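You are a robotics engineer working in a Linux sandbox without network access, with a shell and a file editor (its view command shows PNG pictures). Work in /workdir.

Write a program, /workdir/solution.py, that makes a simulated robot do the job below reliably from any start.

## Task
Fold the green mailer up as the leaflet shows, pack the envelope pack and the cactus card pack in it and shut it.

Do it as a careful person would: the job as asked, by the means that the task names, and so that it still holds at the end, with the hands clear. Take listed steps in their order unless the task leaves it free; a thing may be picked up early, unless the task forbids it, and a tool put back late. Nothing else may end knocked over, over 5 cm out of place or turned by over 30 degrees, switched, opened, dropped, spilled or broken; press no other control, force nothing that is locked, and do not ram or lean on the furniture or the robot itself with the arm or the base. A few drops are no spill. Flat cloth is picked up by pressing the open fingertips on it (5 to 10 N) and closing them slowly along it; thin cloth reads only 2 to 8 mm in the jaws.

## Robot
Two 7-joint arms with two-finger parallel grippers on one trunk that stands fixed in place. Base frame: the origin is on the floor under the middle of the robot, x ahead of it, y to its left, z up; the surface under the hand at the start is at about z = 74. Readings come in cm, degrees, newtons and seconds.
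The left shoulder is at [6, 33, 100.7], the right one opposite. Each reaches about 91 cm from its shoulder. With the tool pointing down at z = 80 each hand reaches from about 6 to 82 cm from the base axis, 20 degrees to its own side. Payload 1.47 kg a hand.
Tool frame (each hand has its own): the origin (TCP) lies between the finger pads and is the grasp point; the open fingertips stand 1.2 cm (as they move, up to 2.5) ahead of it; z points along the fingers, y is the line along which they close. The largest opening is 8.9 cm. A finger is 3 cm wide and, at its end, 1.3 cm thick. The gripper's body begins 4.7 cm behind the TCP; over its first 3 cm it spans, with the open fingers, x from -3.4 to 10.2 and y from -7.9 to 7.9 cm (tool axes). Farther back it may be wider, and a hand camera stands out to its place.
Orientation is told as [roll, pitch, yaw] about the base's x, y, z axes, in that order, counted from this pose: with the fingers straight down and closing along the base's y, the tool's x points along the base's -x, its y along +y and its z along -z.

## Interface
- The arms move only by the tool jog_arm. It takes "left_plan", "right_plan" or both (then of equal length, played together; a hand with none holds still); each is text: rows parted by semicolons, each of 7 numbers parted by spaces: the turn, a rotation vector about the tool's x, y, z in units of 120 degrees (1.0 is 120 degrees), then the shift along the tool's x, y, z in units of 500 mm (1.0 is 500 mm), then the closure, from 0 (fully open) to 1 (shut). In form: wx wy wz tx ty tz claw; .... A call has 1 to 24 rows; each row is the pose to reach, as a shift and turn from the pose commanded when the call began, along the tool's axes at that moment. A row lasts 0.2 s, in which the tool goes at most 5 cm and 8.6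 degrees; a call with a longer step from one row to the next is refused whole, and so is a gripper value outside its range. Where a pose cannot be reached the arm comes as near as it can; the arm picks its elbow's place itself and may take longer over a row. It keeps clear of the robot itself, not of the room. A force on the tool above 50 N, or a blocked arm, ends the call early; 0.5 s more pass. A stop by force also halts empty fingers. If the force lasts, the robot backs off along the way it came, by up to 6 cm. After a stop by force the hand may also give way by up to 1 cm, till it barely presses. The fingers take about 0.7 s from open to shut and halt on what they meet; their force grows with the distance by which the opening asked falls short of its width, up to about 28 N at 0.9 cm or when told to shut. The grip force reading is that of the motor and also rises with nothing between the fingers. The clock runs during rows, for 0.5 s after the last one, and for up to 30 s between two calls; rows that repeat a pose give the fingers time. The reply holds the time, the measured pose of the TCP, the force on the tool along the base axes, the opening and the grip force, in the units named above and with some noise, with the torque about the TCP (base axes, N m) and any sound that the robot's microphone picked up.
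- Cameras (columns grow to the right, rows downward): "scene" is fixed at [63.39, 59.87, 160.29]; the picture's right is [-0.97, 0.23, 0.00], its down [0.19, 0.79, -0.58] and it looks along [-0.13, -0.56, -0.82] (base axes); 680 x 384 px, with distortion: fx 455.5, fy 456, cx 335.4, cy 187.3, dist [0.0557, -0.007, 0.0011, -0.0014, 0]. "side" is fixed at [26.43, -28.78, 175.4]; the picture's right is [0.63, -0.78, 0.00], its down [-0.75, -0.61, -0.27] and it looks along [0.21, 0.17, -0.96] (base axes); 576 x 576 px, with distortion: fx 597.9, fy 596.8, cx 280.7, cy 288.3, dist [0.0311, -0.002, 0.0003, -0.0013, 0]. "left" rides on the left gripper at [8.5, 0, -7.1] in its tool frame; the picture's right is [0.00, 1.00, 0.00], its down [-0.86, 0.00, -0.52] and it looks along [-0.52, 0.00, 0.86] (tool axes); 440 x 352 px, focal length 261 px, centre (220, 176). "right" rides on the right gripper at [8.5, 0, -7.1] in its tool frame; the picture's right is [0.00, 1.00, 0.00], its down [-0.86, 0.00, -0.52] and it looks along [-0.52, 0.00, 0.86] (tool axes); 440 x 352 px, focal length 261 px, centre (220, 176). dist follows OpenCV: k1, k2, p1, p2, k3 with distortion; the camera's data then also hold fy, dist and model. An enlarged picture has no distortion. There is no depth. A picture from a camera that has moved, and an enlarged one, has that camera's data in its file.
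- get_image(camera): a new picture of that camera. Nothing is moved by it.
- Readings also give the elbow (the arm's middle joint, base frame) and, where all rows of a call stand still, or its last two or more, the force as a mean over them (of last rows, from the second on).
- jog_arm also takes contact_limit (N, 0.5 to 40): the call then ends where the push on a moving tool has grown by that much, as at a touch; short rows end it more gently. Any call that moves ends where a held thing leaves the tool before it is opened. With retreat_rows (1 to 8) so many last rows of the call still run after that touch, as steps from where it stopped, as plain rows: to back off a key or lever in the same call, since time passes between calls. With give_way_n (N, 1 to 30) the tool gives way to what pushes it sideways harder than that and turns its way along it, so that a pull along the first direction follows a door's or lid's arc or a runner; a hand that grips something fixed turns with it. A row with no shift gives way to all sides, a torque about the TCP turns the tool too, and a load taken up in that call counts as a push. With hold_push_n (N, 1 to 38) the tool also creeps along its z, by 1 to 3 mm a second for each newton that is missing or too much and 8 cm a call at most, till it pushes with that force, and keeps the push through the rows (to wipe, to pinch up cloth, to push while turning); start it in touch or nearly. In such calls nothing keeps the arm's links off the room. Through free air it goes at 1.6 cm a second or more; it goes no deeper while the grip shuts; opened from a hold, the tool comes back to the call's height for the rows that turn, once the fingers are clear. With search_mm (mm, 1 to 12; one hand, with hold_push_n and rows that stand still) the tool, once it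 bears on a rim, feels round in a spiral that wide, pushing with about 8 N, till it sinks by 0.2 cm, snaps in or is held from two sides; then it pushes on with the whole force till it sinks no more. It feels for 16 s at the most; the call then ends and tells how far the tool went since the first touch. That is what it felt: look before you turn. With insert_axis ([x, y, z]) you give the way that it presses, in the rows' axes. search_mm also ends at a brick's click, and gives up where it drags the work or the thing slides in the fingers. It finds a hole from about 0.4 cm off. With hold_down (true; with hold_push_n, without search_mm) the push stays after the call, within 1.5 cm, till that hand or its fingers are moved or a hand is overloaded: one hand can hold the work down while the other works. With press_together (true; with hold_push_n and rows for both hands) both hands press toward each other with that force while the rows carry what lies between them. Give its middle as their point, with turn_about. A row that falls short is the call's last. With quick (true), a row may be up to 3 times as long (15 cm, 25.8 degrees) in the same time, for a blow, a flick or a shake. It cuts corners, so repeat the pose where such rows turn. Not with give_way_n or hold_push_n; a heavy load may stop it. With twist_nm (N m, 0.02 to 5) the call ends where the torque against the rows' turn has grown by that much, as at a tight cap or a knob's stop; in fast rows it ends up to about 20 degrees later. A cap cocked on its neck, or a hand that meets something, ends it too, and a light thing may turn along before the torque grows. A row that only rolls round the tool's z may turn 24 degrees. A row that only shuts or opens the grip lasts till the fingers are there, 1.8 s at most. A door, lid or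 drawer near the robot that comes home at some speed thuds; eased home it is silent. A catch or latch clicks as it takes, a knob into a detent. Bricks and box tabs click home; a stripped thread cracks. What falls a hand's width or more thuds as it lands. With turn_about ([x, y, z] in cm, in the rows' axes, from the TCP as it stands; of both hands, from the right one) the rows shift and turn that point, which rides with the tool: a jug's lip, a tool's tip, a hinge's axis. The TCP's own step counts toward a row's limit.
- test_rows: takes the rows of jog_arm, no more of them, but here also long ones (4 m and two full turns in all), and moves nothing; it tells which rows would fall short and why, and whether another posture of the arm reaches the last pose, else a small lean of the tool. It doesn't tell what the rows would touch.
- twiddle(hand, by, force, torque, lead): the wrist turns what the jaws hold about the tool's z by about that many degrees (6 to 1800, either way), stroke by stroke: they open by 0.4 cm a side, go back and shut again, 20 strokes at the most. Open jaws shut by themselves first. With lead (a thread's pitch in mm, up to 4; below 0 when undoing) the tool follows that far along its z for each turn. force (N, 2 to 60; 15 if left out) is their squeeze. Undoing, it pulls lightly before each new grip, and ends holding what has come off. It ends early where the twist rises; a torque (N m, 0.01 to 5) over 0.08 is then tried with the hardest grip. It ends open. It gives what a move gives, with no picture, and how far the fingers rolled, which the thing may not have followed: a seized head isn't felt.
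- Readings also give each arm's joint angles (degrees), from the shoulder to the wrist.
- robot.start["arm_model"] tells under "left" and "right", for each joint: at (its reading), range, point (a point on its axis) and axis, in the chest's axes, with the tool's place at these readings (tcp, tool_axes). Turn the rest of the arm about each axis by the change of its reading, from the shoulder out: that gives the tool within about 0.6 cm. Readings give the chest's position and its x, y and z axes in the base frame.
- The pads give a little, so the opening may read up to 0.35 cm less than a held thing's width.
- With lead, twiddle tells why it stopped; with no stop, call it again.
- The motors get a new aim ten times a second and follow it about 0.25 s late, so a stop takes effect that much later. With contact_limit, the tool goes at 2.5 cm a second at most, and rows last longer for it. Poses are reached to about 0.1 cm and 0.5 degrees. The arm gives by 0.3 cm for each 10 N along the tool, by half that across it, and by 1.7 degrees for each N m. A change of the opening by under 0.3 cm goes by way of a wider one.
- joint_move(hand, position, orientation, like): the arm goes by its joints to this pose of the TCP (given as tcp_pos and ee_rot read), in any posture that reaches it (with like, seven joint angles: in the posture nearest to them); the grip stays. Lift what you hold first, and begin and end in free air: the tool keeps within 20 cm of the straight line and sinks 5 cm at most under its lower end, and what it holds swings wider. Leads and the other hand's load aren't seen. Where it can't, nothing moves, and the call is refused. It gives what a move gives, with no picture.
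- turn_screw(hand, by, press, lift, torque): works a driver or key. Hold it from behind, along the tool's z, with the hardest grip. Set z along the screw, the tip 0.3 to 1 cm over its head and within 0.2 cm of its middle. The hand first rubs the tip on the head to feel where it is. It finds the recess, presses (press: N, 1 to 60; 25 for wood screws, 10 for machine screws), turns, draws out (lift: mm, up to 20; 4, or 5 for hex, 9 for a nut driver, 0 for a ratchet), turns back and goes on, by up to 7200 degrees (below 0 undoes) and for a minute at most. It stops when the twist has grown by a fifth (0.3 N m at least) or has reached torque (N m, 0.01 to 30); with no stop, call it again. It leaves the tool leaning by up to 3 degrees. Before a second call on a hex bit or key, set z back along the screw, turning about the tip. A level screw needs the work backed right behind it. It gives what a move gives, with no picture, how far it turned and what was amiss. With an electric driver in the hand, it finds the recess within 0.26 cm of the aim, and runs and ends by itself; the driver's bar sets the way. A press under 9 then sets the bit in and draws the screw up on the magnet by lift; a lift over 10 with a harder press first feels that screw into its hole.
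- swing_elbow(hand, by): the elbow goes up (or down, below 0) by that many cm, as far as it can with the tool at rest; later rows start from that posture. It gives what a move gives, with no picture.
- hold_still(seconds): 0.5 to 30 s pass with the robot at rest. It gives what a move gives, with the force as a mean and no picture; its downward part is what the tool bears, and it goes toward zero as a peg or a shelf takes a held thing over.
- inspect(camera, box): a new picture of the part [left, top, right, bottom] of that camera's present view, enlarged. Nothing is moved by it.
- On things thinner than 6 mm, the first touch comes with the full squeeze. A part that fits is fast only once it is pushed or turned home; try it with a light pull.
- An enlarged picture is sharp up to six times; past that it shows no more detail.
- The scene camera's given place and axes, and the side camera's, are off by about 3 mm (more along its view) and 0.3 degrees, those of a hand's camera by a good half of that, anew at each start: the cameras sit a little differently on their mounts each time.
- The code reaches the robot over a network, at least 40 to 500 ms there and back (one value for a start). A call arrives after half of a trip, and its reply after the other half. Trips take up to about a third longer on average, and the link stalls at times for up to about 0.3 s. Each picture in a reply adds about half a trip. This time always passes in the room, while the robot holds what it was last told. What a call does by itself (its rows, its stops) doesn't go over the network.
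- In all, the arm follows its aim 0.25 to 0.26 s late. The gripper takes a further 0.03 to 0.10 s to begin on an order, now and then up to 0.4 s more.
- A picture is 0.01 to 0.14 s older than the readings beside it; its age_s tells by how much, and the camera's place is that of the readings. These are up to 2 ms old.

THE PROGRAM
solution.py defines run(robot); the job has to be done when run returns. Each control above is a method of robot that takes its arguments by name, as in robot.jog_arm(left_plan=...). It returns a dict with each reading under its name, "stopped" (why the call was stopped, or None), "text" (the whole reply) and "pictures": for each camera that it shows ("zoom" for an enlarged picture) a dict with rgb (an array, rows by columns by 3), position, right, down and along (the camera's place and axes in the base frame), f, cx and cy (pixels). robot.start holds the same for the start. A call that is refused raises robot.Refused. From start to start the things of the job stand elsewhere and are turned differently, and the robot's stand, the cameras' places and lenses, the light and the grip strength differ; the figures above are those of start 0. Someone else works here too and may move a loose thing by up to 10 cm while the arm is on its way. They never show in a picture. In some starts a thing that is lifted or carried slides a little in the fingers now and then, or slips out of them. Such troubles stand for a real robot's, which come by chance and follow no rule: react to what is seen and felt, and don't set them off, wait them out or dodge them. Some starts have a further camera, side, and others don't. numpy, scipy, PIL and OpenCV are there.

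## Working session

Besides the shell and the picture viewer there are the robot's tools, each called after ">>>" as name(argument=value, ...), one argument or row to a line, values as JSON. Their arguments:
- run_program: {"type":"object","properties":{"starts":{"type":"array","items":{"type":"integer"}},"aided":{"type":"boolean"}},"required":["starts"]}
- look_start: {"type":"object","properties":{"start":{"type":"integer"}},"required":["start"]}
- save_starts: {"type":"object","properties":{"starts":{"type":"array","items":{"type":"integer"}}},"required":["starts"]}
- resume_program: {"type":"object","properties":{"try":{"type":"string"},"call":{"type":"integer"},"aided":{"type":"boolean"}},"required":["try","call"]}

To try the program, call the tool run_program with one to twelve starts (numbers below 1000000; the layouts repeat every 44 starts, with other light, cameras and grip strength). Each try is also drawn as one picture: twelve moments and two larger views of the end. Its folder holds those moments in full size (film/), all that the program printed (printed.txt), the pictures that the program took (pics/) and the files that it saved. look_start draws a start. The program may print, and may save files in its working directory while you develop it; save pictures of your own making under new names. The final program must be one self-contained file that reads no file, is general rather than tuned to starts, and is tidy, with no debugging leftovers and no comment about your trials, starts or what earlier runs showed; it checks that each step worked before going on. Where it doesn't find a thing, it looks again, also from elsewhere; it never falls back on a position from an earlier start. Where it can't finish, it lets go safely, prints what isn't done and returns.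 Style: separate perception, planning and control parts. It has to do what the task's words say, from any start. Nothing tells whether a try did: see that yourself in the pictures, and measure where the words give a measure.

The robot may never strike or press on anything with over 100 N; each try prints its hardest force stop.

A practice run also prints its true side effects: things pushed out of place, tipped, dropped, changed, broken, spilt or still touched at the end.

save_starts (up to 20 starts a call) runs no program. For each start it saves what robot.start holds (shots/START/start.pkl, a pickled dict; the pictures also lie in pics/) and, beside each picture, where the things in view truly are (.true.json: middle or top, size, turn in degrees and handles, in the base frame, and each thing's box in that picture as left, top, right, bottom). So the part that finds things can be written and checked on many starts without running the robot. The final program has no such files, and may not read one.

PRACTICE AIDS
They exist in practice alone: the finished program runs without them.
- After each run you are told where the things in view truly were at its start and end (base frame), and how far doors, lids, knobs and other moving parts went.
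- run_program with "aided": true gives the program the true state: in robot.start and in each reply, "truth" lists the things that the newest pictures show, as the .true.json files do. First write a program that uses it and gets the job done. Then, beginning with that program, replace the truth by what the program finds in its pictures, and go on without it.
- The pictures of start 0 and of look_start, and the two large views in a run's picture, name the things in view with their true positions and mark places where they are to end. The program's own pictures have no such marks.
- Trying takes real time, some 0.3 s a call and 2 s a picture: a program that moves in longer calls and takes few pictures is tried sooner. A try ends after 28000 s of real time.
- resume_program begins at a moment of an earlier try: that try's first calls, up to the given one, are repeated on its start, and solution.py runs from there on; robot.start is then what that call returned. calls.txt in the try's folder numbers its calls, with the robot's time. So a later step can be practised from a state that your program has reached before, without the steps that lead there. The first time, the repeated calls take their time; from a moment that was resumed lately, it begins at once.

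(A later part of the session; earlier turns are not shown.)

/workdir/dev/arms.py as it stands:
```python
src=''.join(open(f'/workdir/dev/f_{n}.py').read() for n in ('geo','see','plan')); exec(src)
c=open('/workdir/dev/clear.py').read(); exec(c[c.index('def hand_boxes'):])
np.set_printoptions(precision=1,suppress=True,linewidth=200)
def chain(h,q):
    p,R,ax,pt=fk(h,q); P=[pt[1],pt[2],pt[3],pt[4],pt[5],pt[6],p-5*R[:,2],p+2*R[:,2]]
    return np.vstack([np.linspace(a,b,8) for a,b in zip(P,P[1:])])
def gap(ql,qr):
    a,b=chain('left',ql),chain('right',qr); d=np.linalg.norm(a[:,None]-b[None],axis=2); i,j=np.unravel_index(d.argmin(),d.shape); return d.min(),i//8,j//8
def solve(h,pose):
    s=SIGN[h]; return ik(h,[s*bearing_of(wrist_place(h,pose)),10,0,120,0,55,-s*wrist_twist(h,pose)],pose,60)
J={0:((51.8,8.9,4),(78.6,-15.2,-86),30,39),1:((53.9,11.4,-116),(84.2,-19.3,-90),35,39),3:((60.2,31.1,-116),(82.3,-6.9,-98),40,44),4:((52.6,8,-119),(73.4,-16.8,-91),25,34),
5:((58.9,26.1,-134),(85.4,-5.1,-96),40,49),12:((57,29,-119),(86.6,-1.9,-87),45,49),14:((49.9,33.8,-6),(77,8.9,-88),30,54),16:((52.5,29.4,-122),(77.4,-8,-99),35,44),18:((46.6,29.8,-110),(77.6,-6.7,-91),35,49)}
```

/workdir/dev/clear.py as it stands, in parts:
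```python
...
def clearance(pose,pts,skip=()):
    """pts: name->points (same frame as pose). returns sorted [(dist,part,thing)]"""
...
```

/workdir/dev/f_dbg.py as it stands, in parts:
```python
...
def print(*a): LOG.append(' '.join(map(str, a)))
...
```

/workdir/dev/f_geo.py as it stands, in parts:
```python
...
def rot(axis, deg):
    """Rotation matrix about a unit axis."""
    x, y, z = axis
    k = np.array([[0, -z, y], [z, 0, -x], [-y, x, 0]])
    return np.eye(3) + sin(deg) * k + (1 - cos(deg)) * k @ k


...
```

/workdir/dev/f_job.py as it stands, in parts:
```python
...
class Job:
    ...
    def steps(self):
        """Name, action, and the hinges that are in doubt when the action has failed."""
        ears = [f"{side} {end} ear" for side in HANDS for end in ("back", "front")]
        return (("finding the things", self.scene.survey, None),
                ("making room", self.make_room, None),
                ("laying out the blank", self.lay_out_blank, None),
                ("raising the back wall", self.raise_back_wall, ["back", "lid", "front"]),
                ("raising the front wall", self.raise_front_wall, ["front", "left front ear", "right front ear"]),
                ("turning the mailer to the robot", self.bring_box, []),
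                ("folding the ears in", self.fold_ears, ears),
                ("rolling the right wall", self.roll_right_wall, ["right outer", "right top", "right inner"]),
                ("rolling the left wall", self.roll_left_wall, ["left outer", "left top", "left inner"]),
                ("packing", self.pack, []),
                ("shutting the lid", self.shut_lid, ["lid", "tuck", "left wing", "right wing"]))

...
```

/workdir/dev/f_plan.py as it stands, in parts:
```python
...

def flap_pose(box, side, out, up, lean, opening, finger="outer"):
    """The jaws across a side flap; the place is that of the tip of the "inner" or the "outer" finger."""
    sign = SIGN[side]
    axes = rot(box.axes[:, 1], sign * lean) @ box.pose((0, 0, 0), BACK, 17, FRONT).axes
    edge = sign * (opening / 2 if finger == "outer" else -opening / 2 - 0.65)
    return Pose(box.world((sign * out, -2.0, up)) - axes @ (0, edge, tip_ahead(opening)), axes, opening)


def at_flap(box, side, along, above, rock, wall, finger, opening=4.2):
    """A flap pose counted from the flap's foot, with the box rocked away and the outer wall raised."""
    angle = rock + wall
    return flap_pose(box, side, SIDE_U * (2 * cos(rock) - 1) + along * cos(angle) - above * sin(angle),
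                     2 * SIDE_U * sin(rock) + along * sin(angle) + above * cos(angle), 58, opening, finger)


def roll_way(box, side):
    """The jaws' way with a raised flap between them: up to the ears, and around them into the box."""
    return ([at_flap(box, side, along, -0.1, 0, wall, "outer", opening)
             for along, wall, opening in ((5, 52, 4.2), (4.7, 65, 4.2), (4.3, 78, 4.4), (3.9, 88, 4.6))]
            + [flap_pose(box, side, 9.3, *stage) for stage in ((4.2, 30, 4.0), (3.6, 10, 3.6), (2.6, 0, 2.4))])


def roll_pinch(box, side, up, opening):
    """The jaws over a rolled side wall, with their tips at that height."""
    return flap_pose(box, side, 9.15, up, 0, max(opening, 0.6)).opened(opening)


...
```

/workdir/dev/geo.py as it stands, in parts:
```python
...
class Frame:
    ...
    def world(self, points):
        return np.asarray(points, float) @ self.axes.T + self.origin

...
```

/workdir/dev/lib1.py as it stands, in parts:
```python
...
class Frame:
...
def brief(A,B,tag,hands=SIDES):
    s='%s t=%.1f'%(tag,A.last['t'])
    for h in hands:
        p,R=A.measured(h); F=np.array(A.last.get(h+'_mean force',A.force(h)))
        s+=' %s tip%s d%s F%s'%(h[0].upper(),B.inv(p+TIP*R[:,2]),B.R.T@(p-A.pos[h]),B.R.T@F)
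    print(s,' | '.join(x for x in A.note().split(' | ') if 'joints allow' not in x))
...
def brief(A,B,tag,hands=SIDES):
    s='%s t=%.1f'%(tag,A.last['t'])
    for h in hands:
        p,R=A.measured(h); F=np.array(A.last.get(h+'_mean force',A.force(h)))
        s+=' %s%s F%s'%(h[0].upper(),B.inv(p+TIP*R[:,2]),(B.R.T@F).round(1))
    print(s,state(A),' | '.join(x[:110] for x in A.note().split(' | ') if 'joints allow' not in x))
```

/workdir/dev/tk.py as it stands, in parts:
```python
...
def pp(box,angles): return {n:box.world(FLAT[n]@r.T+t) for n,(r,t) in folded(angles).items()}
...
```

>>> run_program(
  starts=[13,15,17,19],
  aided=true,
)

```text
start 13: the program ran to its end; ended at 627 s after 289 calls; force stops 0; side effects: none; picture: runs/059_start13/film.png
truly, at the start (base frame, cm): green mailer middle [57.1, 23.3, 74.1], turned -80.0 degrees; envelope pack middle [64.9, -12.1, 74.8], turned -168.0 degrees; green mailer inside top [57.5, 23.4, 74.2], turned -80.0 degrees; cactus card pack middle [51.4, -7.0, 74.9], turned -39.0 degrees; green mailer front wall middle [48.4, 21.7, 74.1], turned to 0.1 degrees (shut 90.0, open 0.0); green mailer left front ear middle [46.5, 33.0, 74.1], turned to 0.1 degrees (shut 90.0, open 0.0); green mailer left outer wall middle [54.9, 35.2, 74.1], turned to 0.0 degrees (shut 90.0, open 0.0); green mailer left wall top middle [54.4, 38.4, 74.1], turned to 0.0 degrees (shut 90.0, open 0.0); tea towel middle [60.5, -49.8, 74.1]; green mailer back wall middle [65.8, 24.9, 74.1], turned to 0.8 degrees (shut 90.0, open 0.0); green mailer left inner wall middle [53.8, 41.5, 74.1], turned to 0.0 degrees (shut 90.0, open 0.0); green mailer left back ear middle [63.6, 36.1, 74.1], turned to -0.0 degrees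 (shut 90.0, open 0.0); green mailer right front ear middle [50.6, 10.5, 74.1], turned to -0.0 degrees (shut 90.0, open 0.0); green mailer right outer wall middle [59.3, 11.4, 74.1], turned to 0.0 degrees (shut 90.0, open 0.0); green mailer right wall top middle [59.8, 8.2, 74.1], turned to -0.0 degrees (shut 90.0, open 0.0); green mailer right back ear middle [67.7, 13.6, 74.1], turned to -0.0 degrees (shut 90.0, open 0.0)
truly, at the end (base frame, cm): green mailer middle [49.8, 28.7, 74.1], turned -93.0 degrees; envelope pack middle [59.1, -26.7, 74.8], turned -90.0 degrees; green mailer inside top [50.2, 28.7, 74.2], turned -93.0 degrees; cactus card pack middle [45.9, -26.7, 74.9], turned -90.0 degrees; green mailer left front ear middle [41.7, 40.6, 74.1], turned to 0.1 degrees (shut 90.0, open 0.0); green mailer front wall middle [41.0, 29.2, 74.1], turned to 0.1 degrees (shut 90.0, open 0.0); green mailer left outer wall middle [50.4, 40.8, 74.1], turned to 0.0 degrees (shut 90.0, open 0.0); green mailer left wall top middle [50.6, 44.0, 74.1], turned to -0.0 degrees (shut 90.0, open 0.0); green mailer left inner wall middle [50.8, 47.2, 74.1], turned to -0.0 degrees (shut 90.0, open 0.0); green mailer right front ear middle [40.5, 17.8, 74.1], turned to 0.7 degrees (shut 90.0, open 0.0); green mailer left back ear middle [59.1, 39.7, 74.1], turned to 0.0 degrees (shut 90.0, open 0.0); green mailer right outer wall middle [49.2, 16.6, 74.1], turned to 0.0 degrees (shut 90.0, open 0.0); green mailer back wall middle [58.7, 28.3, 74.1], turned to -0.0 degrees (shut 90.0, open 0.0); green mailer right wall top middle [49.0, 13.4, 74.1], turned to 1.2 degrees (shut 90.0, open 0.0); tea towel middle [60.5, -49.8, 74.1]
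truly, parts that move: green mailer front wall turns from 90 (shut) to 0 (open) degrees: 0.1 at the start, 0.1 to 0.1 on the way, 0.1 at the end; green mailer left front ear turns from 90 (shut) to 0 (open) degrees: 0.1 at the start, 0.1 to 0.1 on the way, 0.1 at the end; green mailer left outer wall turns from 90 (shut) to 0 (open) degrees: 0 at the start, 0 to 0 on the way, 0 at the end; green mailer left wall top turns from 90 (shut) to 0 (open) degrees: 0 at the start, 0 to 0 on the way, 0 at the end; green mailer back wall turns from 90 (shut) to 0 (open) degrees: 0.8 at the start, 0.8 to 0.8 on the way, 0.8 at the end; green mailer left inner wall turns from 90 (shut) to 0 (open) degrees: 0 at the start, 0 to 0 on the way, 0 at the end; green mailer left back ear turns from 90 (shut) to 0 (open) degrees: -0 at the start, -0 to -0 on the way, -0 at the end; green mailer right front ear turns from 90 (shut) to 0 (open) degrees: -0 at the start, -0 to -0 on the way, -0 at the end
Not done from laying out the blank on: the left arm was stopped: out of reach

start 15: the program ran to its end; ended at 844 s after 415 calls; force stops 0; side effects: none; picture: runs/059_start15/film.png
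truly, at the start (base frame, cm): green mailer middle [57.0, 4.7, 74.1], turned -74.0 degrees; envelope pack middle [61.6, -25.7, 74.8], turned 67.0 degrees; green mailer inside top [57.4, 4.8, 74.2], turned -74.0 degrees; cactus card pack middle [49.9, -28.3, 74.9], turned 142.0 degrees; green mailer left front ear middle [45.5, 13.3, 74.1], turned to -0.0 degrees (shut 90.0, open 0.0); green mailer left wall top middle [52.7, 19.4, 74.1], turned to 0.0 degrees (shut 90.0, open 0.0); green mailer left outer wall middle [53.6, 16.3, 74.1], turned to -0.0 degrees (shut 90.0, open 0.0); green mailer left inner wall middle [51.8, 22.5, 74.1], turned to 0.0 degrees (shut 90.0, open 0.0); green mailer front wall middle [48.5, 2.3, 74.1], turned to 0.0 degrees (shut 90.0, open 0.0); green mailer left back ear middle [62.2, 18.1, 74.1], turned to 0.0 degrees (shut 90.0, open 0.0); green mailer back wall middle [65.5, 7.2, 74.1], turned to -0.0 degrees (shut 90.0, open 0.0); green mailer right front ear middle [51.8, -8.7, 74.1], turned to -0.0 degrees (shut 90.0, open 0.0); green mailer left lid wing middle [71.1, 19.8, 74.1], turned to 0.0 degrees (shut 90.0, open 0.0); green mailer right outer wall middle [60.4, -6.9, 74.1], turned to -0.0 degrees (shut 90.0, open 0.0); green mailer lid middle [73.9, 9.6, 74.1], turned to -0.0 degrees (shut 90.0, open 0.0); green mailer right wall top middle [61.3, -10.0, 74.1], turned to 0.0 degrees (shut 90.0, open 0.0)
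truly, at the end (base frame, cm): green mailer middle [49.3, 4.0, 74.1], turned -91.0 degrees; envelope pack middle [50.1, 4.2, 75.0], turned 178.0 degrees; green mailer inside top [49.7, 4.0, 74.2], turned -91.0 degrees; cactus card pack middle [50.0, 4.1, 76.7], turned 178.0 degrees; green mailer left wall top middle [49.4, 12.9, 80.1], turned to 88.7 degrees (shut 90.0, open 0.0); green mailer left front ear middle [46.1, 12.9, 77.0], turned to 89.5 degrees (shut 90.0, open 0.0); green mailer left outer wall middle [49.4, 13.1, 77.1], turned to 89.5 degrees (shut 90.0, open 0.0); green mailer left inner wall middle [49.4, 12.6, 77.2], turned to 90.6 degrees (shut 90.0, open 0.0); green mailer left lid wing middle [49.7, 11.7, 77.7], turned to 103.2 degrees (shut 90.0, open 0.0); green mailer left back ear middle [52.8, 12.8, 77.1], turned to 89.5 degrees (shut 90.0, open 0.0); green mailer right wall top middle [49.2, -4.9, 80.1], turned to 86.3 degrees (shut 90.0, open 0.0)
truly, parts that move: green mailer left front ear turns from 90 (shut) to 0 (open) degrees: -0 at the start, -0 to -0 on the way, -0 at the end; green mailer left wall top turns from 90 (shut) to 0 (open) degrees: 0 at the start, 0 to 0 on the way, -0 at the end; green mailer left outer wall turns from 90 (shut) to 0 (open) degrees: -0 at the start, -0 to -0 on the way, 0 at the end; green mailer left inner wall turns from 90 (shut) to 0 (open) degrees: 0 at the start, 0 to 0 on the way, 0 at the end; green mailer front wall turns from 90 (shut) to 0 (open) degrees: 0 at the start, 0 to 0 on the way, -0 at the end; green mailer left back ear turns from 90 (shut) to 0 (open) degrees: 0 at the start, 0 to 0 on the way, 0 at the end; green mailer back wall turns from 90 (shut) to 0 (open) degrees: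 -0 at the start, -0 to -0 on the way, 0 at the end; green mailer right front ear turns from 90 (shut) to 0 (open) degrees: -0 at the start, -0 to -0 on the way, -0 at the end
The mailer is folded, packed and shut.

start 17: the program ran to its end; ended at 766 s after 389 calls; force stops 0; side effects: none; picture: runs/059_start17/film.png
truly, at the start (base frame, cm): green mailer middle [53.9, 11.3, 74.2], turned -73.0 degrees; envelope pack middle [55.9, -30.8, 74.8], turned 70.0 degrees; green mailer inside top [54.3, 11.5, 74.3], turned -73.0 degrees; cactus card pack middle [41.7, -18.3, 74.9], turned -73.0 degrees; green mailer front wall middle [45.4, 8.8, 74.2], turned to 0.0 degrees (shut 90.0, open 0.0); green mailer left front ear middle [42.3, 19.8, 74.1], turned to 0.4 degrees (shut 90.0, open 0.0); mailer leaflet middle [77.9, -17.1, 87.3], turned -93.0 degrees; green mailer left outer wall middle [50.4, 22.9, 74.1], turned to 0.4 degrees (shut 90.0, open 0.0); green mailer right front ear middle [48.8, -2.1, 74.3], turned to -0.0 degrees (shut 90.0, open 0.0); green mailer left wall top middle [49.5, 26.0, 74.1], turned to 0.1 degrees (shut 90.0, open 0.0); green mailer right outer wall middle [57.3, -0.3, 74.3], turned to -0.1 degrees (shut 90.0, open 0.0); green mailer back wall middle [62.4, 13.9, 74.2], turned to 0.0 degrees (shut 90.0, open 0.0); green mailer left inner wall middle [48.6, 29.1, 74.1], turned to 0.1 degrees (shut 90.0, open 0.0); green mailer left back ear middle [59.0, 24.8, 74.1], turned to 0.0 degrees (shut 90.0, open 0.0); green mailer right wall top middle [58.3, -3.3, 74.4], turned to -0.0 degrees (shut 90.0, open 0.0); green mailer right inner wall middle [59.2, -6.4, 74.4], turned to -0.0 degrees (shut 90.0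, open 0.0)
truly, at the end (base frame, cm): green mailer middle [49.8, 3.0, 74.1], turned -87.0 degrees; envelope pack middle [50.5, 3.1, 75.0], turned -177.0 degrees; green mailer inside top [50.2, 3.0, 74.2], turned -87.0 degrees; cactus card pack middle [50.2, 3.2, 76.7], turned 3.0 degrees; green mailer left wall top middle [49.3, 11.9, 80.1], turned to 87.9 degrees (shut 90.0, open 0.0); green mailer left front ear middle [46.0, 11.7, 77.0], turned to 89.5 degrees (shut 90.0, open 0.0); green mailer left outer wall middle [49.3, 12.1, 77.1], turned to 89.5 degrees (shut 90.0, open 0.0); green mailer left inner wall middle [49.3, 11.6, 77.2], turned to 91.4 degrees (shut 90.0, open 0.0); tea towel middle [50.5, -59.8, 74.1]; green mailer left lid wing middle [49.7, 10.7, 77.7], turned to 103.2 degrees (shut 90.0, open 0.0); green mailer left back ear middle [52.7, 12.0, 77.1], turned to 89.5 degrees (shut 90.0, open 0.0); green mailer right wall top middle [50.3, -5.9, 80.1], turned to 88.4 degrees (shut 90.0, open 0.0); green mailer right front ear middle [47.0, -6.0, 77.0], turned to 89.5 degrees (shut 90.0, open 0.0)
truly, parts that move: green mailer front wall turns from 90 (shut) to 0 (open) degrees: 0 at the start, 0 to 0.1 on the way, 0.1 at the end; green mailer left front ear turns from 90 (shut) to 0 (open) degrees: 0.4 at the start, 0.4 to 0.6 on the way, 0.5 at the end; green mailer left outer wall turns from 90 (shut) to 0 (open) degrees: 0.4 at the start, 0.4 to 0.4 on the way, 0.4 at the end; green mailer right front ear turns from 90 (shut) to 0 (open) degrees: -0 at the start, -0 to -0 on the way, -0 at the end; green mailer left wall top turns from 90 (shut) to 0 (open) degrees: 0.1 at the start, 0.1 to 0.1 on the way, 0.1 at the end; green mailer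 right outer wall turns from 90 (shut) to 0 (open) degrees: -0.1 at the start, -0.1 to -0.1 on the way, -0.1 at the end; green mailer back wall turns from 90 (shut) to 0 (open) degrees: 0 at the start, 0 to 0 on the way, 0 at the end; green mailer left inner wall turns from 90 (shut) to 0 (open) degrees: 0.1 at the start, 0.1 to 0.1 on the way, 0.1 at the end
The mailer is folded, packed and shut.

start 19: the program ran to its end; ended at 770 s after 384 calls; force stops 0; side effects: none; picture: runs/059_start19/film.png
truly, at the start (base frame, cm): green mailer middle [41.2, 26.7, 74.1], turned -107.0 degrees; envelope pack middle [49.5, -3.7, 74.8], turned -171.0 degrees; green mailer inside top [41.6, 26.6, 74.2], turned -107.0 degrees; cactus card pack middle [49.2, -16.5, 74.9], turned -76.0 degrees; green mailer left outer wall middle [44.7, 38.2, 74.1], turned to -0.0 degrees (shut 90.0, open 0.0); green mailer left wall top middle [45.7, 41.3, 74.1], turned to 0.0 degrees (shut 90.0, open 0.0); green mailer left back ear middle [52.9, 35.1, 74.1], turned to 0.0 degrees (shut 90.0, open 0.0); green mailer left inner wall middle [46.6, 44.4, 74.1], turned to 0.0 degrees (shut 90.0, open 0.0); green mailer left front ear middle [36.2, 40.1, 74.1], turned to -0.0 degrees (shut 90.0, open 0.0); green mailer back wall middle [49.7, 24.1, 74.1], turned to -0.0 degrees (shut 90.0, open 0.0); green mailer front wall middle [32.8, 29.2, 74.1], turned to 0.0 degrees (shut 90.0, open 0.0); green mailer left lid wing middle [61.3, 31.5, 74.1], turned to 0.0 degrees (shut 90.0, open 0.0); green mailer lid middle [58.0, 21.5, 74.1], turned to -0.0 degrees (shut 90.0, open 0.0); green mailer right outer wall middle [37.7, 15.1, 74.1], turned to -0.0 degrees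 (shut 90.0, open 0.0); green mailer right back ear middle [46.2, 13.2, 74.1], turned to 0.0 degrees (shut 90.0, open 0.0); green mailer right front ear middle [29.6, 18.3, 74.1], turned to -0.0 degrees (shut 90.0, open 0.0)
truly, at the end (base frame, cm): green mailer middle [50.0, 4.5, 74.1], turned -88.0 degrees; envelope pack middle [50.8, 4.7, 75.0], turned 1.0 degrees; green mailer inside top [50.4, 4.5, 74.2], turned -88.0 degrees; cactus card pack middle [50.7, 4.5, 76.7], turned 1.0 degrees; tea towel middle [50.5, -49.8, 74.1]; green mailer left wall top middle [49.7, 13.4, 80.1], turned to 90.0 degrees (shut 90.0, open 0.0); green mailer left front ear middle [46.4, 13.3, 77.0], turned to 89.5 degrees (shut 90.0, open 0.0); green mailer left outer wall middle [49.7, 13.6, 77.1], turned to 89.5 degrees (shut 90.0, open 0.0); green mailer left inner wall middle [49.7, 13.1, 77.2], turned to 89.4 degrees (shut 90.0, open 0.0); green mailer left lid wing middle [50.0, 12.3, 77.7], turned to 103.2 degrees (shut 90.0, open 0.0); green mailer left back ear middle [53.1, 13.5, 77.1], turned to 89.5 degrees (shut 90.0, open 0.0); green mailer front wall middle [44.1, 4.3, 77.1], turned to 89.8 degrees (shut 90.0, open 0.0); green mailer lid middle [50.4, 4.5, 79.9], turned to 94.9 degrees (shut 90.0, open 0.0)
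truly, parts that move: green mailer left outer wall turns from 90 (shut) to 0 (open) degrees: -0 at the start, -0 to -0 on the way, 0 at the end; green mailer left wall top turns from 90 (shut) to 0 (open) degrees: 0 at the start, 0 to 0 on the way, -0 at the end; green mailer left back ear turns from 90 (shut) to 0 (open) degrees: 0 at the start, 0 to 0 on the way, 0 at the end; green mailer left inner wall turns from 90 (shut) to 0 (open) degrees: 0 at the start, 0 to 0 on the way, 0 at the end; green mailer left front ear turns from 90 (shut) to 0 (open) degrees: -0 at the start, -0 to -0 on the way, -0 at the end; green mailer back wall turns from 90 (shut) to 0 (open) degrees: -0 at the start, -0 to -0 on the way, -0 at the end; green mailer front wall turns from 90 (shut) to 0 (open) degrees: 0 at the start, 0 to 0 on the way, 0 at the end; green mailer left lid wing turns from 90 (shut) to 0 (open) degrees: 0 at the start, 0 to 0 on the way, 0 at the end
The mailer is folded, packed and shut.
```

```bash
cd /workdir; for s in 13 15 17 19; do echo == $s; grep "!!!!\|REFUS\|MOVED" runs/059_start$s/log.txt | cut -c1-200; done; sed -n '/#### 2/,$p' runs/059_start13/log.txt | cut -c1-330 | head -50;  awk '/#### 10/{c++} c==1' runs/059_start15/log.txt | cut -c1-200
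```

```text
== 13
!!!! both:909 < go:912 < fly:965 < pin:1281 < push_off:1304 < lay_out_blank:1261 Failed('the left arm was stopped: out of reach')
!!!! both:909 < go:912 < fly:965 < pin:1281 < push_off:1304 < lay_out_blank:1261 Failed('the left arm was stopped: out of reach')
!!!! both:909 < go:912 < fly:965 < pin:1281 < push_off:1304 < lay_out_blank:1261 Failed('the left arm was stopped: out of reach')
!!!! both:909 < go:912 < fly:965 < pin:1281 < push_off:1304 < lay_out_blank:1261 Failed('the left arm was stopped: out of reach')
== 15
!!!! curl:1510 < roll:1479 < roll_right_wall:1454 Failed("the right wall's roll is blocked")
== 17
== 19
#### 2 laying out the blank call 45 t=66
  * fit call 48 v1 s1 err(0.30,-0.02|-0.2) q0.000  GM(59.1,25.2,74.1|-87)
  * stand err(0.06,0.14|-0.2) 84.2,-5.4|-90
  * pinch t=69 way 166 depth 6.8 middle 0.8 hold [10.8 -8.9] dist 24
51 76s pin:1282 L(11.5,-8.8,0.2)w0.0 GM(59.6,25.6,74.1|-89) 
57 86s draw:1292 L(11.4,-8.7,0.1)w0.0F(3,11,28) GM(57.9,25.8,74.1|-89) 
58 89s draw:1292 L(11.6,-8.8,0.1)w0.0F(2,10,29) GM(54.4,26.6,74.1|-89) 
59 92s draw:1292 L(11.6,-8.7,0.2)w0.0F(3,10,27) GM(51.1,27.2,74.1|-90) 
60 93s unpin:1285 L(11.5,-9.5,1.2)w0.0 GM(50.3,27.5,74.1|-90) 
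63 99s look:1063 L(1.5,4.2,43.5)w8.8 GM(50.8,27.8,74.1|-91) 
  * fit call 64 v1 s1 err(0.19,0.16|-0.6) q0.001 
  * stand err(-7.18,3.35|6.4) 76.9,-2.2|-84
  * pinch t=99 way 172 depth 7.7 middle 1.1 hold [10.8 -8.5] dist 23
65 103s push_asid:1327 L(5.7,16.4,21.5)w8.8 ML(76.8,-2.6,87.3|-83) 
67 108s push_asid:1328 L(8.6,17.6,3.1)w0.0 GM(51.4,25.8,74.1|-92) ML(77.4,-4.6,87.3|-83) lid=3 
68 109s push_asid:1329 L(6.5,14.2,5.4)w0.0 
71 115s look:1063 L(-0.2,1.3,43.4)w8.9 GM(51.9,26.3,74.1|-94) 
  * fit call 72 v1 s1 err(0.37,-0.05|-0.8) q0.001 
  * stand err(0.16,0.20|0.0) 77.6,-4.4|-83
  * pinch t=115 way 173 depth 8.1 middle 0.8 hold [10.8 -9.3] dist 23
75 122s push_off:1302 R(10.2,7.5,21.0)w7.1 GM(52.5,26.7,74.1|-96) 
77 124s push_off:1303 R(9.8,12.6,1.9)w0.0 
80 129s pin:1282 L(12.4,-9.1,0.2)w0.0 GM(53.1,27.2,74.1|-98) 
85 137s push_off:1306 L(12.4,-9.1,0.1)w0.0F(-7,4,35) 
86 140s push_off:1310 L(12.4,-9.1,0.1)w0.0F(-6,4,35) R(9.9,13.9,2.2)w0.0F(2,-5,1) 
87 142s push_off:1310 L(12.5,-9.1,0.1)w0.0F(-6,5,34) R(9.8,14.0,2.1)w0.0F(4,-14,4) 
88 143s push_off:1310 L(12.5,-9.2,0.2)w0.0F(-6,7,33) R(9.8,14.1,2.1)w0.0F(4,-21,6) 
89 148s push_off:1310 L(12.5,-9.0,0.2)w0.0F(-5,10,34) R(10.1,14.3,2.1)w0.0F(2,-22,5) ML(77.9,-4.1,87.3|-84) 
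90 154s push_off:1310 L(12.5,-9.1,0.2)w0.0F(-3,12,34) R(10.0,14.3,2.1)w0.0F(1,-22,5) 
91 159s push_off:1310 L(12.4,-9.3,0.2)w0.0F(-3,14,33) R(9.9,14.6,2.1)w0.0F(1,-24,5) 
92 164s push_off:1310 L(12.4,-9.2,0.2)w0.0F(-3,15,34) R(9.7,14.8,2.2)w0.0F(2,-25,6) 
93 169s push_off:1310 L(12.5,-9.0,0.2)w0.0F(-2,16,34) R(9.7,14.9,2.1)w0.0F(0,-24,6) GM(53.6,27.3,74.1|-96) 
94 174s push_off:1310 L(12.5,-9.1,0.2)w0.0F(-2,17,33) R(9.8,15.2,2.2)w0.0F(-0,-24,5) ML(78.2,-4.7,87.3|-86) 
95 179s push_off:1310 L(12.3,-9.4,0.1)w0.0F(-2,16,35) R(10.0,15.2,2.2)w0.0F(-0,-24,6) 
96 184s push_off:1310 L(12.3,-9.4,0.1)w0.0F(-2,17,35) R(10.1,15.4,2.2)w0.0F(-1,-25,6) 
97 189s push_off:1310 L(12.4,-9.5,0.1)w0.0F(-2,17,35) R(10.0,15.6,2.2)w0.0F(0,-27,7) 
98 194s push_off:1310 L(12.4,-9.5,0.1)w0.0F(-1,17,35) R(10.0,15.7,2.2)w0.0F(0,-26,6) 
99 200s push_off:1310 L(12.4,-9.5,0.1)w0.0F(-1,17,34) R(10.1,16.0,2.3)w0.0F(0,-26,7) ML(78.4,-5.1,87.3|-89) 
100 204s push_off:1310 L(12.4,-9.5,0.1)w0.0F(-1,17,34) R(10.0,16.3,2.1)w0.0F(-0,-26,8) 
101 210s push_off:1310 L(12.4,-9.5,0.1)w0.0F(-1,17,34) R(10.0,16.5,2.2)w0.0F(-2,-24,6) 
102 214s push_off:1310 L(12.4,-9.4,0.1)w0.0F(-1,18,34) R(9.9,16.7,2.1)w0.0F(-1,-25,7) 
103 217s push_off:1316 L(12.5,-9.4,0.2)w0.0F(-1,15,35) R(10.8,14.7,2.1)w0.0 ML(78.1,-5.8,87.3|-92) 
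104 218s unpin:1285 L(12.3,-9.9,0.7)w0.0 GM(53.0,27.4,74.1|-95) ML(77.4,-5.5,87.3|-91) 
112 231s look:1063 L(2.2,1.8,43.4)w8.9 GM(53.5,27.7,74.1|-97) 
  * fit call 113 v1 s1 err(0.50,0.00|-0.2) q0.001 
  * stand err(0.25,0.04|-0.6) 77.6,-5.5|-92
  * pinch t=231 way 172 depth 6.0 middle 1.5 hold [11.2 -8.1] dist 24
117 240s push_off:1302 R(10.3,9.7,2.0)w0.0 GM(54.0,28.0,74.1|-98) 
118 241s push_off:1303 R(10.4,14.7,2.1)w0.0 
121 246s pin:1282 L(12.2,-7.8,0.2)w0.0 
#### 10 shutting the lid call 365 t=726
  * confirm call 370  err(0.05,-0.02|-0.8)
371 740s crease_tu:1574 L(-6.9,6.6,13.7)w4.0 
372 741s crease_tu:1575 L(-6.9,6.8,13.7)w0.2 
376 749s crease_tu:1577 R(-1.8,3.0,16.8)w0.0F(-1,1,2) tf=118 
377 751s crease_tu:1578 R(1.0,3.1,25.3)w0.0 tf=60 
  * fit call 380 v1 s2 err(-0.01,0.05|-0.4) q0.000 tuck 60/60 
383 761s fold_wing:1590 R(11.7,11.5,13.0)w4.4 
384 765s fold_wing:1591 R(5.8,6.7,13.3)w0.6F(2,-1,-0) rlw=172 
385 766s fold_wing:1592 L(-6.7,6.7,13.8)w3.0 
386 769s fold_wing:1593 L(-11.8,11.2,13.1)w4.4 
387 772s fold_wing:1594 L(-5.7,6.8,13.4)w0.6F(-3,-1,1) R(5.9,6.7,13.2)w0.6F(3,-1,1) llw=172 
388 776s lower_lid:1605 L(-5.8,0.9,11.2)w0.6F(-2,1,0) R(5.8,1.1,11.1)w0.6F(3,-1,2) lid=47 
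389 776s lower_lid:1607 L(-5.7,1.0,11.2)w0.6F(1,1,2) R(5.4,1.3,11.7)w2.0 rlw=167 
390 779s lower_lid:1607 L(-5.7,1.1,11.2)w0.6F(1,-2,3) R(15.9,-1.1,13.8)w2.0 rlw=103 
394 790s lower_lid:1610 L(-5.6,-0.6,8.7)w0.6F(1,2,2) R(-1.8,-6.2,8.0)w0.0 GM(49.3,3.1,74.1|-89) EP(50.0,3.2,75.0|-180) CCP(50.0,3.1,76.7|-180) lid=71 tf=99 
395 794s lower_lid:1612 R(-0.1,-2.3,10.8)w0.0 
396 794s lower_lid:1614 L(-5.5,-0.4,9.2)w1.9 EP(49.9,3.3,75.0|180) CCP(49.9,3.2,76.7|180) 
397 797s lower_lid:1614 L(-15.1,-3.0,10.5)w1.9 GM(49.3,4.0,74.1|-91) EP(50.1,4.1,75.0|178) CCP(50.0,4.1,76.7|178) llw=103 
398 799s lower_lid:1615 R(1.0,-3.5,7.4)w0.0 lid=89 tf=90 
399 801s lower_lid:1616 R(0.8,-3.6,6.4)w0.0 lid=95 tf=85 
402 819s lower_lid:1617 R(0.8,-3.4,6.4)w0.0F(1,-1,5) 
403 822s lower_lid:1618 R(0.8,-3.5,16.2)w0.0 
  * fit call 411 v2 s2 err(-0.10,-0.09|0.6) q0.000 lid 90/95 tuck 94/84 
#### 11 end call 411 t=836
The mailer is folded, packed and shut.
```

View /workdir/runs/059_start13/film.png

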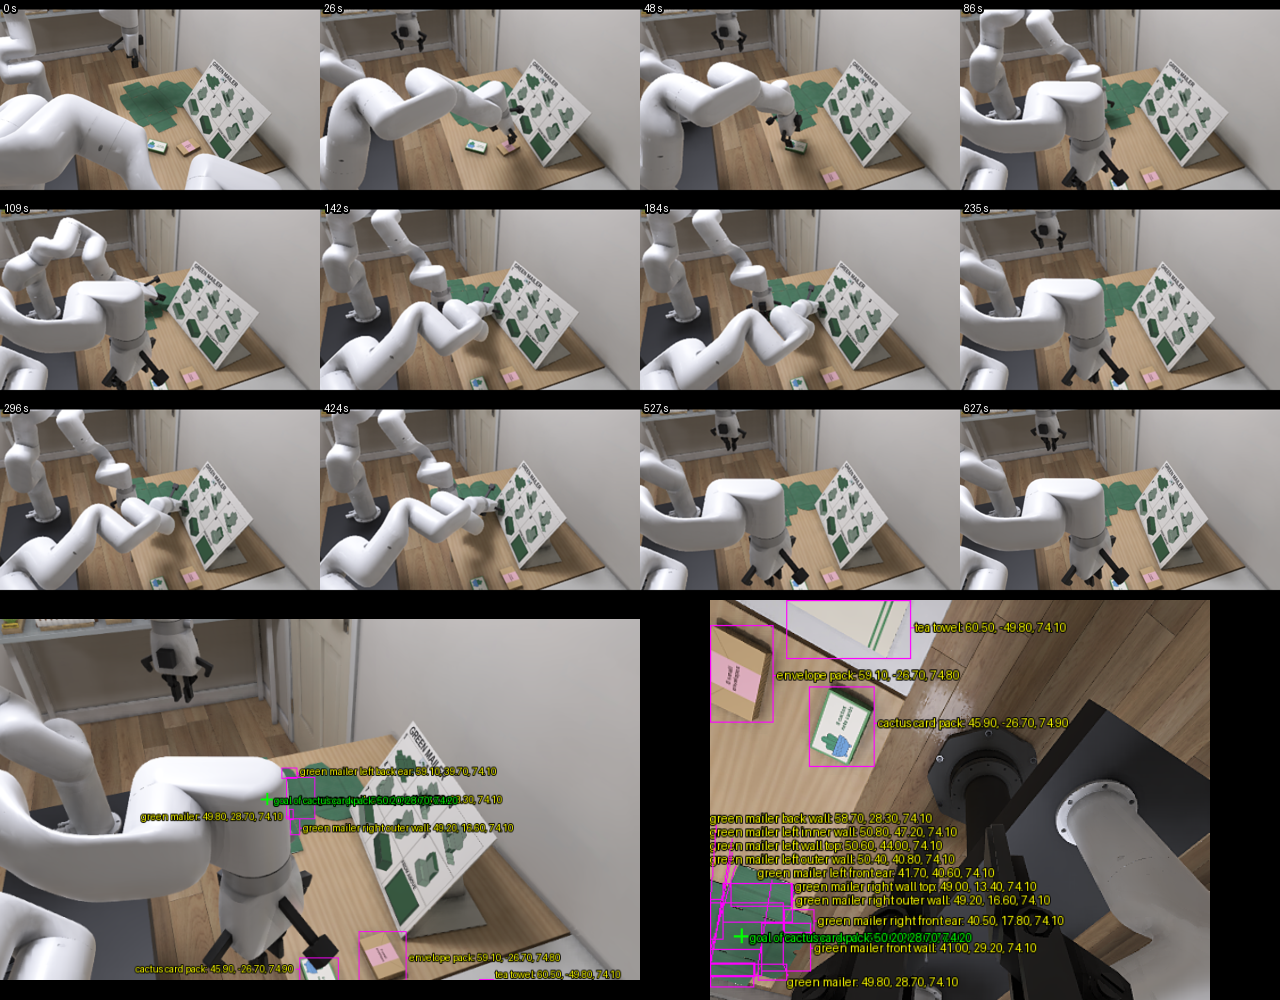

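```bash
cd /workdir; python3 dev/cyc.py runs/059_start13/log.txt 30 | cut -c1-130; grep "\* pinch" runs/059_start13/log.txt; grep -B4 -m2 '!!!!' runs/059_start13/log.txt | cut -c1-420; sed -n '/#### 7/,/!!!!/p' runs/059_start15/log.txt | head -22| cut -c1-200;
```

```text
   4       F 0 stand 84.3,-5.4|-90 E 74.8,15.6 box|-80 rel 10 E@box 10.7,15.9 rw 0.0-2.0
  62       F 0 stand 84.2,-5.4|-90 E 74.7,15.6 box|-87 rel 3 E@box 10.4,15.0 rw 0.0-1.9
  99 draw  F 0 stand 76.9,-2.2|-84 E 65.2,17.7 box|-91 rel -7 E@box 9.9,14.6 rw 0.0-2.4
 115 asid  F 0 stand 77.6,-4.4|-83 E 65.6,15.3 box|-94 rel -11 E@box 10.0,14.4 rw 0.0-2.2
 231 off   F24 stand 77.6,-5.5|-92 E 68.8,15.8 box|-97 rel -5 E@box 9.9,16.6 rw 0.0-3.5
 340 off   F26 stand 78.3,-5.8|-98 E 71.8,16.3 box|-96 rel 2 E@box 10.2,19.0 rw 0.0-3.2
 373 draw  F 0 stand 75.6,-4.6|-96 E 68.3,17.3 box|-95 rel 1 E@box 10.0,19.0 rw 0.0-3.5
 487 off   F25 stand 77.5,-4.6|-98 E 71.0,17.5 box|-93 rel 5 E@box 10.1,21.7 rw 0.0-1.9
    912 < fly:965 < pin:1281 < push_off:1304 < lay_out_blank:1261 Failed('the left arm was stopped: out of reach')
 518 off   F 0 stand 77.5,-4.6|-98 E 71.0,17.5 box|-93 rel 5 E@box 10.1,21.7 rw 0.0-1.9
    912 < fly:965 < pin:1281 < push_off:1304 < lay_out_blank:1261 Failed('the left arm was stopped: out of reach')
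 552 off   F 0 stand 77.5,-4.6|-98 E 71.0,17.5 box|-93 rel 5 E@box 10.1,21.7 rw 0.0-1.9
    912 < fly:965 < pin:1281 < push_off:1304 < lay_out_blank:1261 Failed('the left arm was stopped: out of reach')
 583 off   F 0 stand 77.3,-4.5|-98 E 70.8,17.6 box|-93 rel 5 E@box 10.0,21.5 rw 0.0-2.7
    912 < fly:965 < pin:1281 < push_off:1304 < lay_out_blank:1261 Failed('the left arm was stopped: out of reach')
  * pinch t=69 way 166 depth 6.8 middle 0.8 hold [10.8 -8.9] dist 24
  * pinch t=99 way 172 depth 7.7 middle 1.1 hold [10.8 -8.5] dist 23
  * pinch t=115 way 173 depth 8.1 middle 0.8 hold [10.8 -9.3] dist 23
  * pinch t=231 way 172 depth 6.0 middle 1.5 hold [11.2 -8.1] dist 24
  * pinch t=354 way 174 depth 3.2 middle 1.7 hold [11.6 -8.1] dist 27
  * pinch t=378 way 168 depth 3.3 middle 1.6 hold [11.1 -3.9] dist 23
  * pinch t=501 way 174 depth 0.6 middle 1.4 hold [11.1 -3.5] dist 25
  * pinch t=532 way 174 depth 0.5 middle 1.4 hold [11.1 -3.5] dist 25
  * pinch t=564 way 174 depth 0.6 middle 1.4 hold [11.1 -3.5] dist 25
  * pinch t=598 way 174 depth 0.6 middle 1.5 hold [11.1 -3.5] dist 25
  * stand err(0.29,0.09|0.1) 77.5,-4.6|-98
  * pinch t=501 way 174 depth 0.6 middle 1.4 hold [11.1 -3.5] dist 25
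217 510s push_off:1303 R(11.5,20.3,2.2)w0.0 
219 513s pin:1281 L(11.0,-3.5,4.7)w0.0q17,7,4,137,-1,36,96 left hand out of reach, approached as far as the arm can: row 4 (row 4: the arm would meet the other arm; shor
!!!! both:909 < go:912 < fly:965 < pin:1281 < push_off:1304 < lay_out_blank:1261 Failed('the left arm was stopped: out of reach')
--
  * stand err(0.26,0.07|0.1) 77.5,-4.6|-98
  * pinch t=532 way 174 depth 0.5 middle 1.4 hold [11.1 -3.5] dist 25
237 542s push_off:1303 R(11.4,20.1,2.0)w0.0 
239 546s pin:1281 L(11.2,-3.3,5.7)w0.0q17,6,4,137,-1,38,96 left hand out of reach, approached as far as the arm can: row 4 (row 4: the arm would meet the other arm; shor
!!!! both:909 < go:912 < fly:965 < pin:1281 < push_off:1304 < lay_out_blank:1261 Failed('the left arm was stopped: out of reach')
#### 7 rolling the right wall call 200 t=442
  * confirm call 205  err(-0.01,0.09|0.5)
206 456s take_wall:1410 R(4.3,-5.9,3.2)w4.0 
207 457s take_wall:1411 R(4.2,-5.8,3.2)w0.2 GM(49.6,2.6,74.1|-90) 
  * confirm call 211  err(0.09,0.09|0.5)
212 464s take_wall:1410 L(-10.0,3.6,4.8)w4.0 
213 466s take_wall:1411 L(-10.1,3.7,4.7)w0.2 lbe=74 
214 468s roll_righ:1450 L(-10.1,1.6,3.0)w0.2F(-0,-2,3) bw=88 
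215 469s roll_righ:1451 L(-10.1,1.6,3.0)w0.2 
219 473s roll_righ:1452 L(-10.1,1.6,2.9)w0.2F(0,-3,7) R(4.2,-6.0,3.2)w4.0 
220 475s roll_righ:1452 L(-10.1,1.6,2.9)w0.2F(1,-2,6) R(7.1,-6.0,9.4)w4.0 
224 485s lift_flap:1495 L(-10.5,1.7,2.4)w0.2F(0,1,7) GM(49.9,3.3,77.8|-89/24) low=24 
225 488s lift_flap:1496 L(-10.3,1.9,2.5)w0.2F(-1,0,7) R(12.1,-2.3,10.9)w4.2 row=49 rbe=83 
226 491s lift_flap:1499 L(-10.0,1.6,3.0)w0.2F(1,0,6) R(11.2,-1.7,5.8)w4.2 GM(49.7,2.7,74.3|-92/1) low=10 row=87 rbe=89 
227 492s curl:1506 L(-9.6,1.5,3.0)w0.2F(-0,1,6) R(9.0,-0.6,5.9)w4.7F(3,-1,1) GM(49.3,3.3,74.1|-95) riw=11 rwt=36 lfe=93 row=90 lbe=80 
228 494s curl:1508 L(-9.5,1.6,3.0)w0.2F(-2,0,6) R(8.4,-0.3,5.4)w4.0F(-0,-0,3) rwt=87 
229 496s curl:1508 L(-9.6,1.5,2.9)w0.2F(-3,-2,6) R(9.1,-0.5,4.6)w3.6F(9,1,11) riw=52 rlw=10 llw=-4 
230 501s roll:1484 L(-9.7,1.6,2.9)w0.2F(-3,-0,6) R(17.2,0.0,8.7)w4.2 riw=38 rwt=47 row=47 llw=-1 
!!!! curl:1510 < roll:1479 < roll_right_wall:1454 Failed("the right wall's roll is blocked")
#### 7 rolling the right wall call 246 t=526
  * confirm call 251  err(-0.10,0.00|-0.3)
252 541s take_wall:1410 R(2.7,-5.7,3.0)w4.0 
```

```bash
cd /workdir; cat > dev/fl.py <<'E'
__name__='x'; exec(open('/workdir/dev/tk.py').read())
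src=open('/workdir/dev/f_plan.py').read(); a=src.index('def flap_pose'); b=src.index('def at_flap')
for lean,v in ((17,-2.0),(23,-1.9),(25,-1.7)):
    exec(src[a:b].replace('BACK, 17','BACK, %d'%lean).replace('-2.0, up','%.1f, up'%v))
    box=Frame(50,3,-90)
    for yaw in (0,-6):
        piv=box.world((-10,2,0)); B2=Frame(*(piv+rot(Z,yaw)@(box.origin-piv))[:2],-90+yaw)
        A={'front':90,'back':88,'lid':0,'left back ear':75,'left front ear':90,'right back ear':90,'right front ear':90}
        pts={k:p for k,p in pp(B2,A).items() if k in('front','back','lid','right wing','tuck')}
        W=roll_way(box,'right')[3:]+[roll_pinch(box,'right',2.6,1.4),roll_pinch(box,'right',4,1.2),roll_pinch(box,'right',1.9,.25)]
        print(lean,v,yaw,'|'.join(brief(clearance(p,pts),2) for p in W[1:]))
    print([solve('right',p)[0].round()[[5,6]] for p in roll_way(box,'right')[::2]])
E
python3 dev/fl.py | sed 's/right //g; s/camera/cam/g; s/finger/f/g'
```

```text
17 -2.0 0 cam/wing 1.0, f+/front 2.1|cam/wing 1.0, cam/lid 1.0|cam/lid 1.0, cam/wing 1.0|cam/lid 1.0, cam/wing 1.0|cam/lid 1.0, cam/wing 1.0|joint-/front 0.9, cam/lid 0.9
17 -2.0 -6 cam/wing -1.0, cam/lid 2.4|cam/wing -0.9, cam/lid -0.7|cam/lid -0.8, cam/wing -0.8|cam/wing -0.8, cam/lid -0.8|cam/wing -0.8, cam/lid -0.7|cam/wing -0.8, cam/lid -0.8
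[array([ 47., -75.]), array([ 45., -75.]), array([  8., -47.]), array([18., 59.])]
23 -1.9 0 f+/front 2.0, cam/wing 2.1|f-/front 1.3, cam/wing 2.1|joint-/front 0.7, cam/lid 2.1|joint-/front 0.7, cam/lid 2.1|f-/front 1.2, cam/lid 2.2|link-/front 0.4, cam/lid 2.1
23 -1.9 -6 cam/wing -0.1, cam/lid 2.9|cam/wing 0.0, cam/lid 0.2|cam/wing -0.0, cam/lid 0.2|cam/wing 0.0, cam/lid 0.2|cam/wing 0.1, cam/lid 0.2|cam/wing -0.1, cam/lid 0.2
[array([ 46., -83.]), array([ 45., -83.]), array([  4., -79.]), array([13., 76.])]
25 -1.7 0 f+/front 2.1, cam/wing 2.4|f-/front 1.4, cam/wing 2.4|joint-/front 0.7, cam/lid 2.4|joint-/front 0.7, cam/lid 2.4|f-/front 1.3, cam/lid 2.4|link-/front 0.4, cam/lid 2.3
25 -1.7 -6 cam/wing 0.2, cam/lid 3.0|cam/wing 0.2, cam/lid 0.4|cam/wing 0.3, cam/lid 0.4|cam/wing 0.3, cam/lid 0.4|cam/wing 0.2, cam/lid 0.5|cam/wing 0.1, cam/lid 0.4
[array([ 46., -86.]), array([ 45., -86.]), array([  4., -88.]), array([12., 83.])]
```

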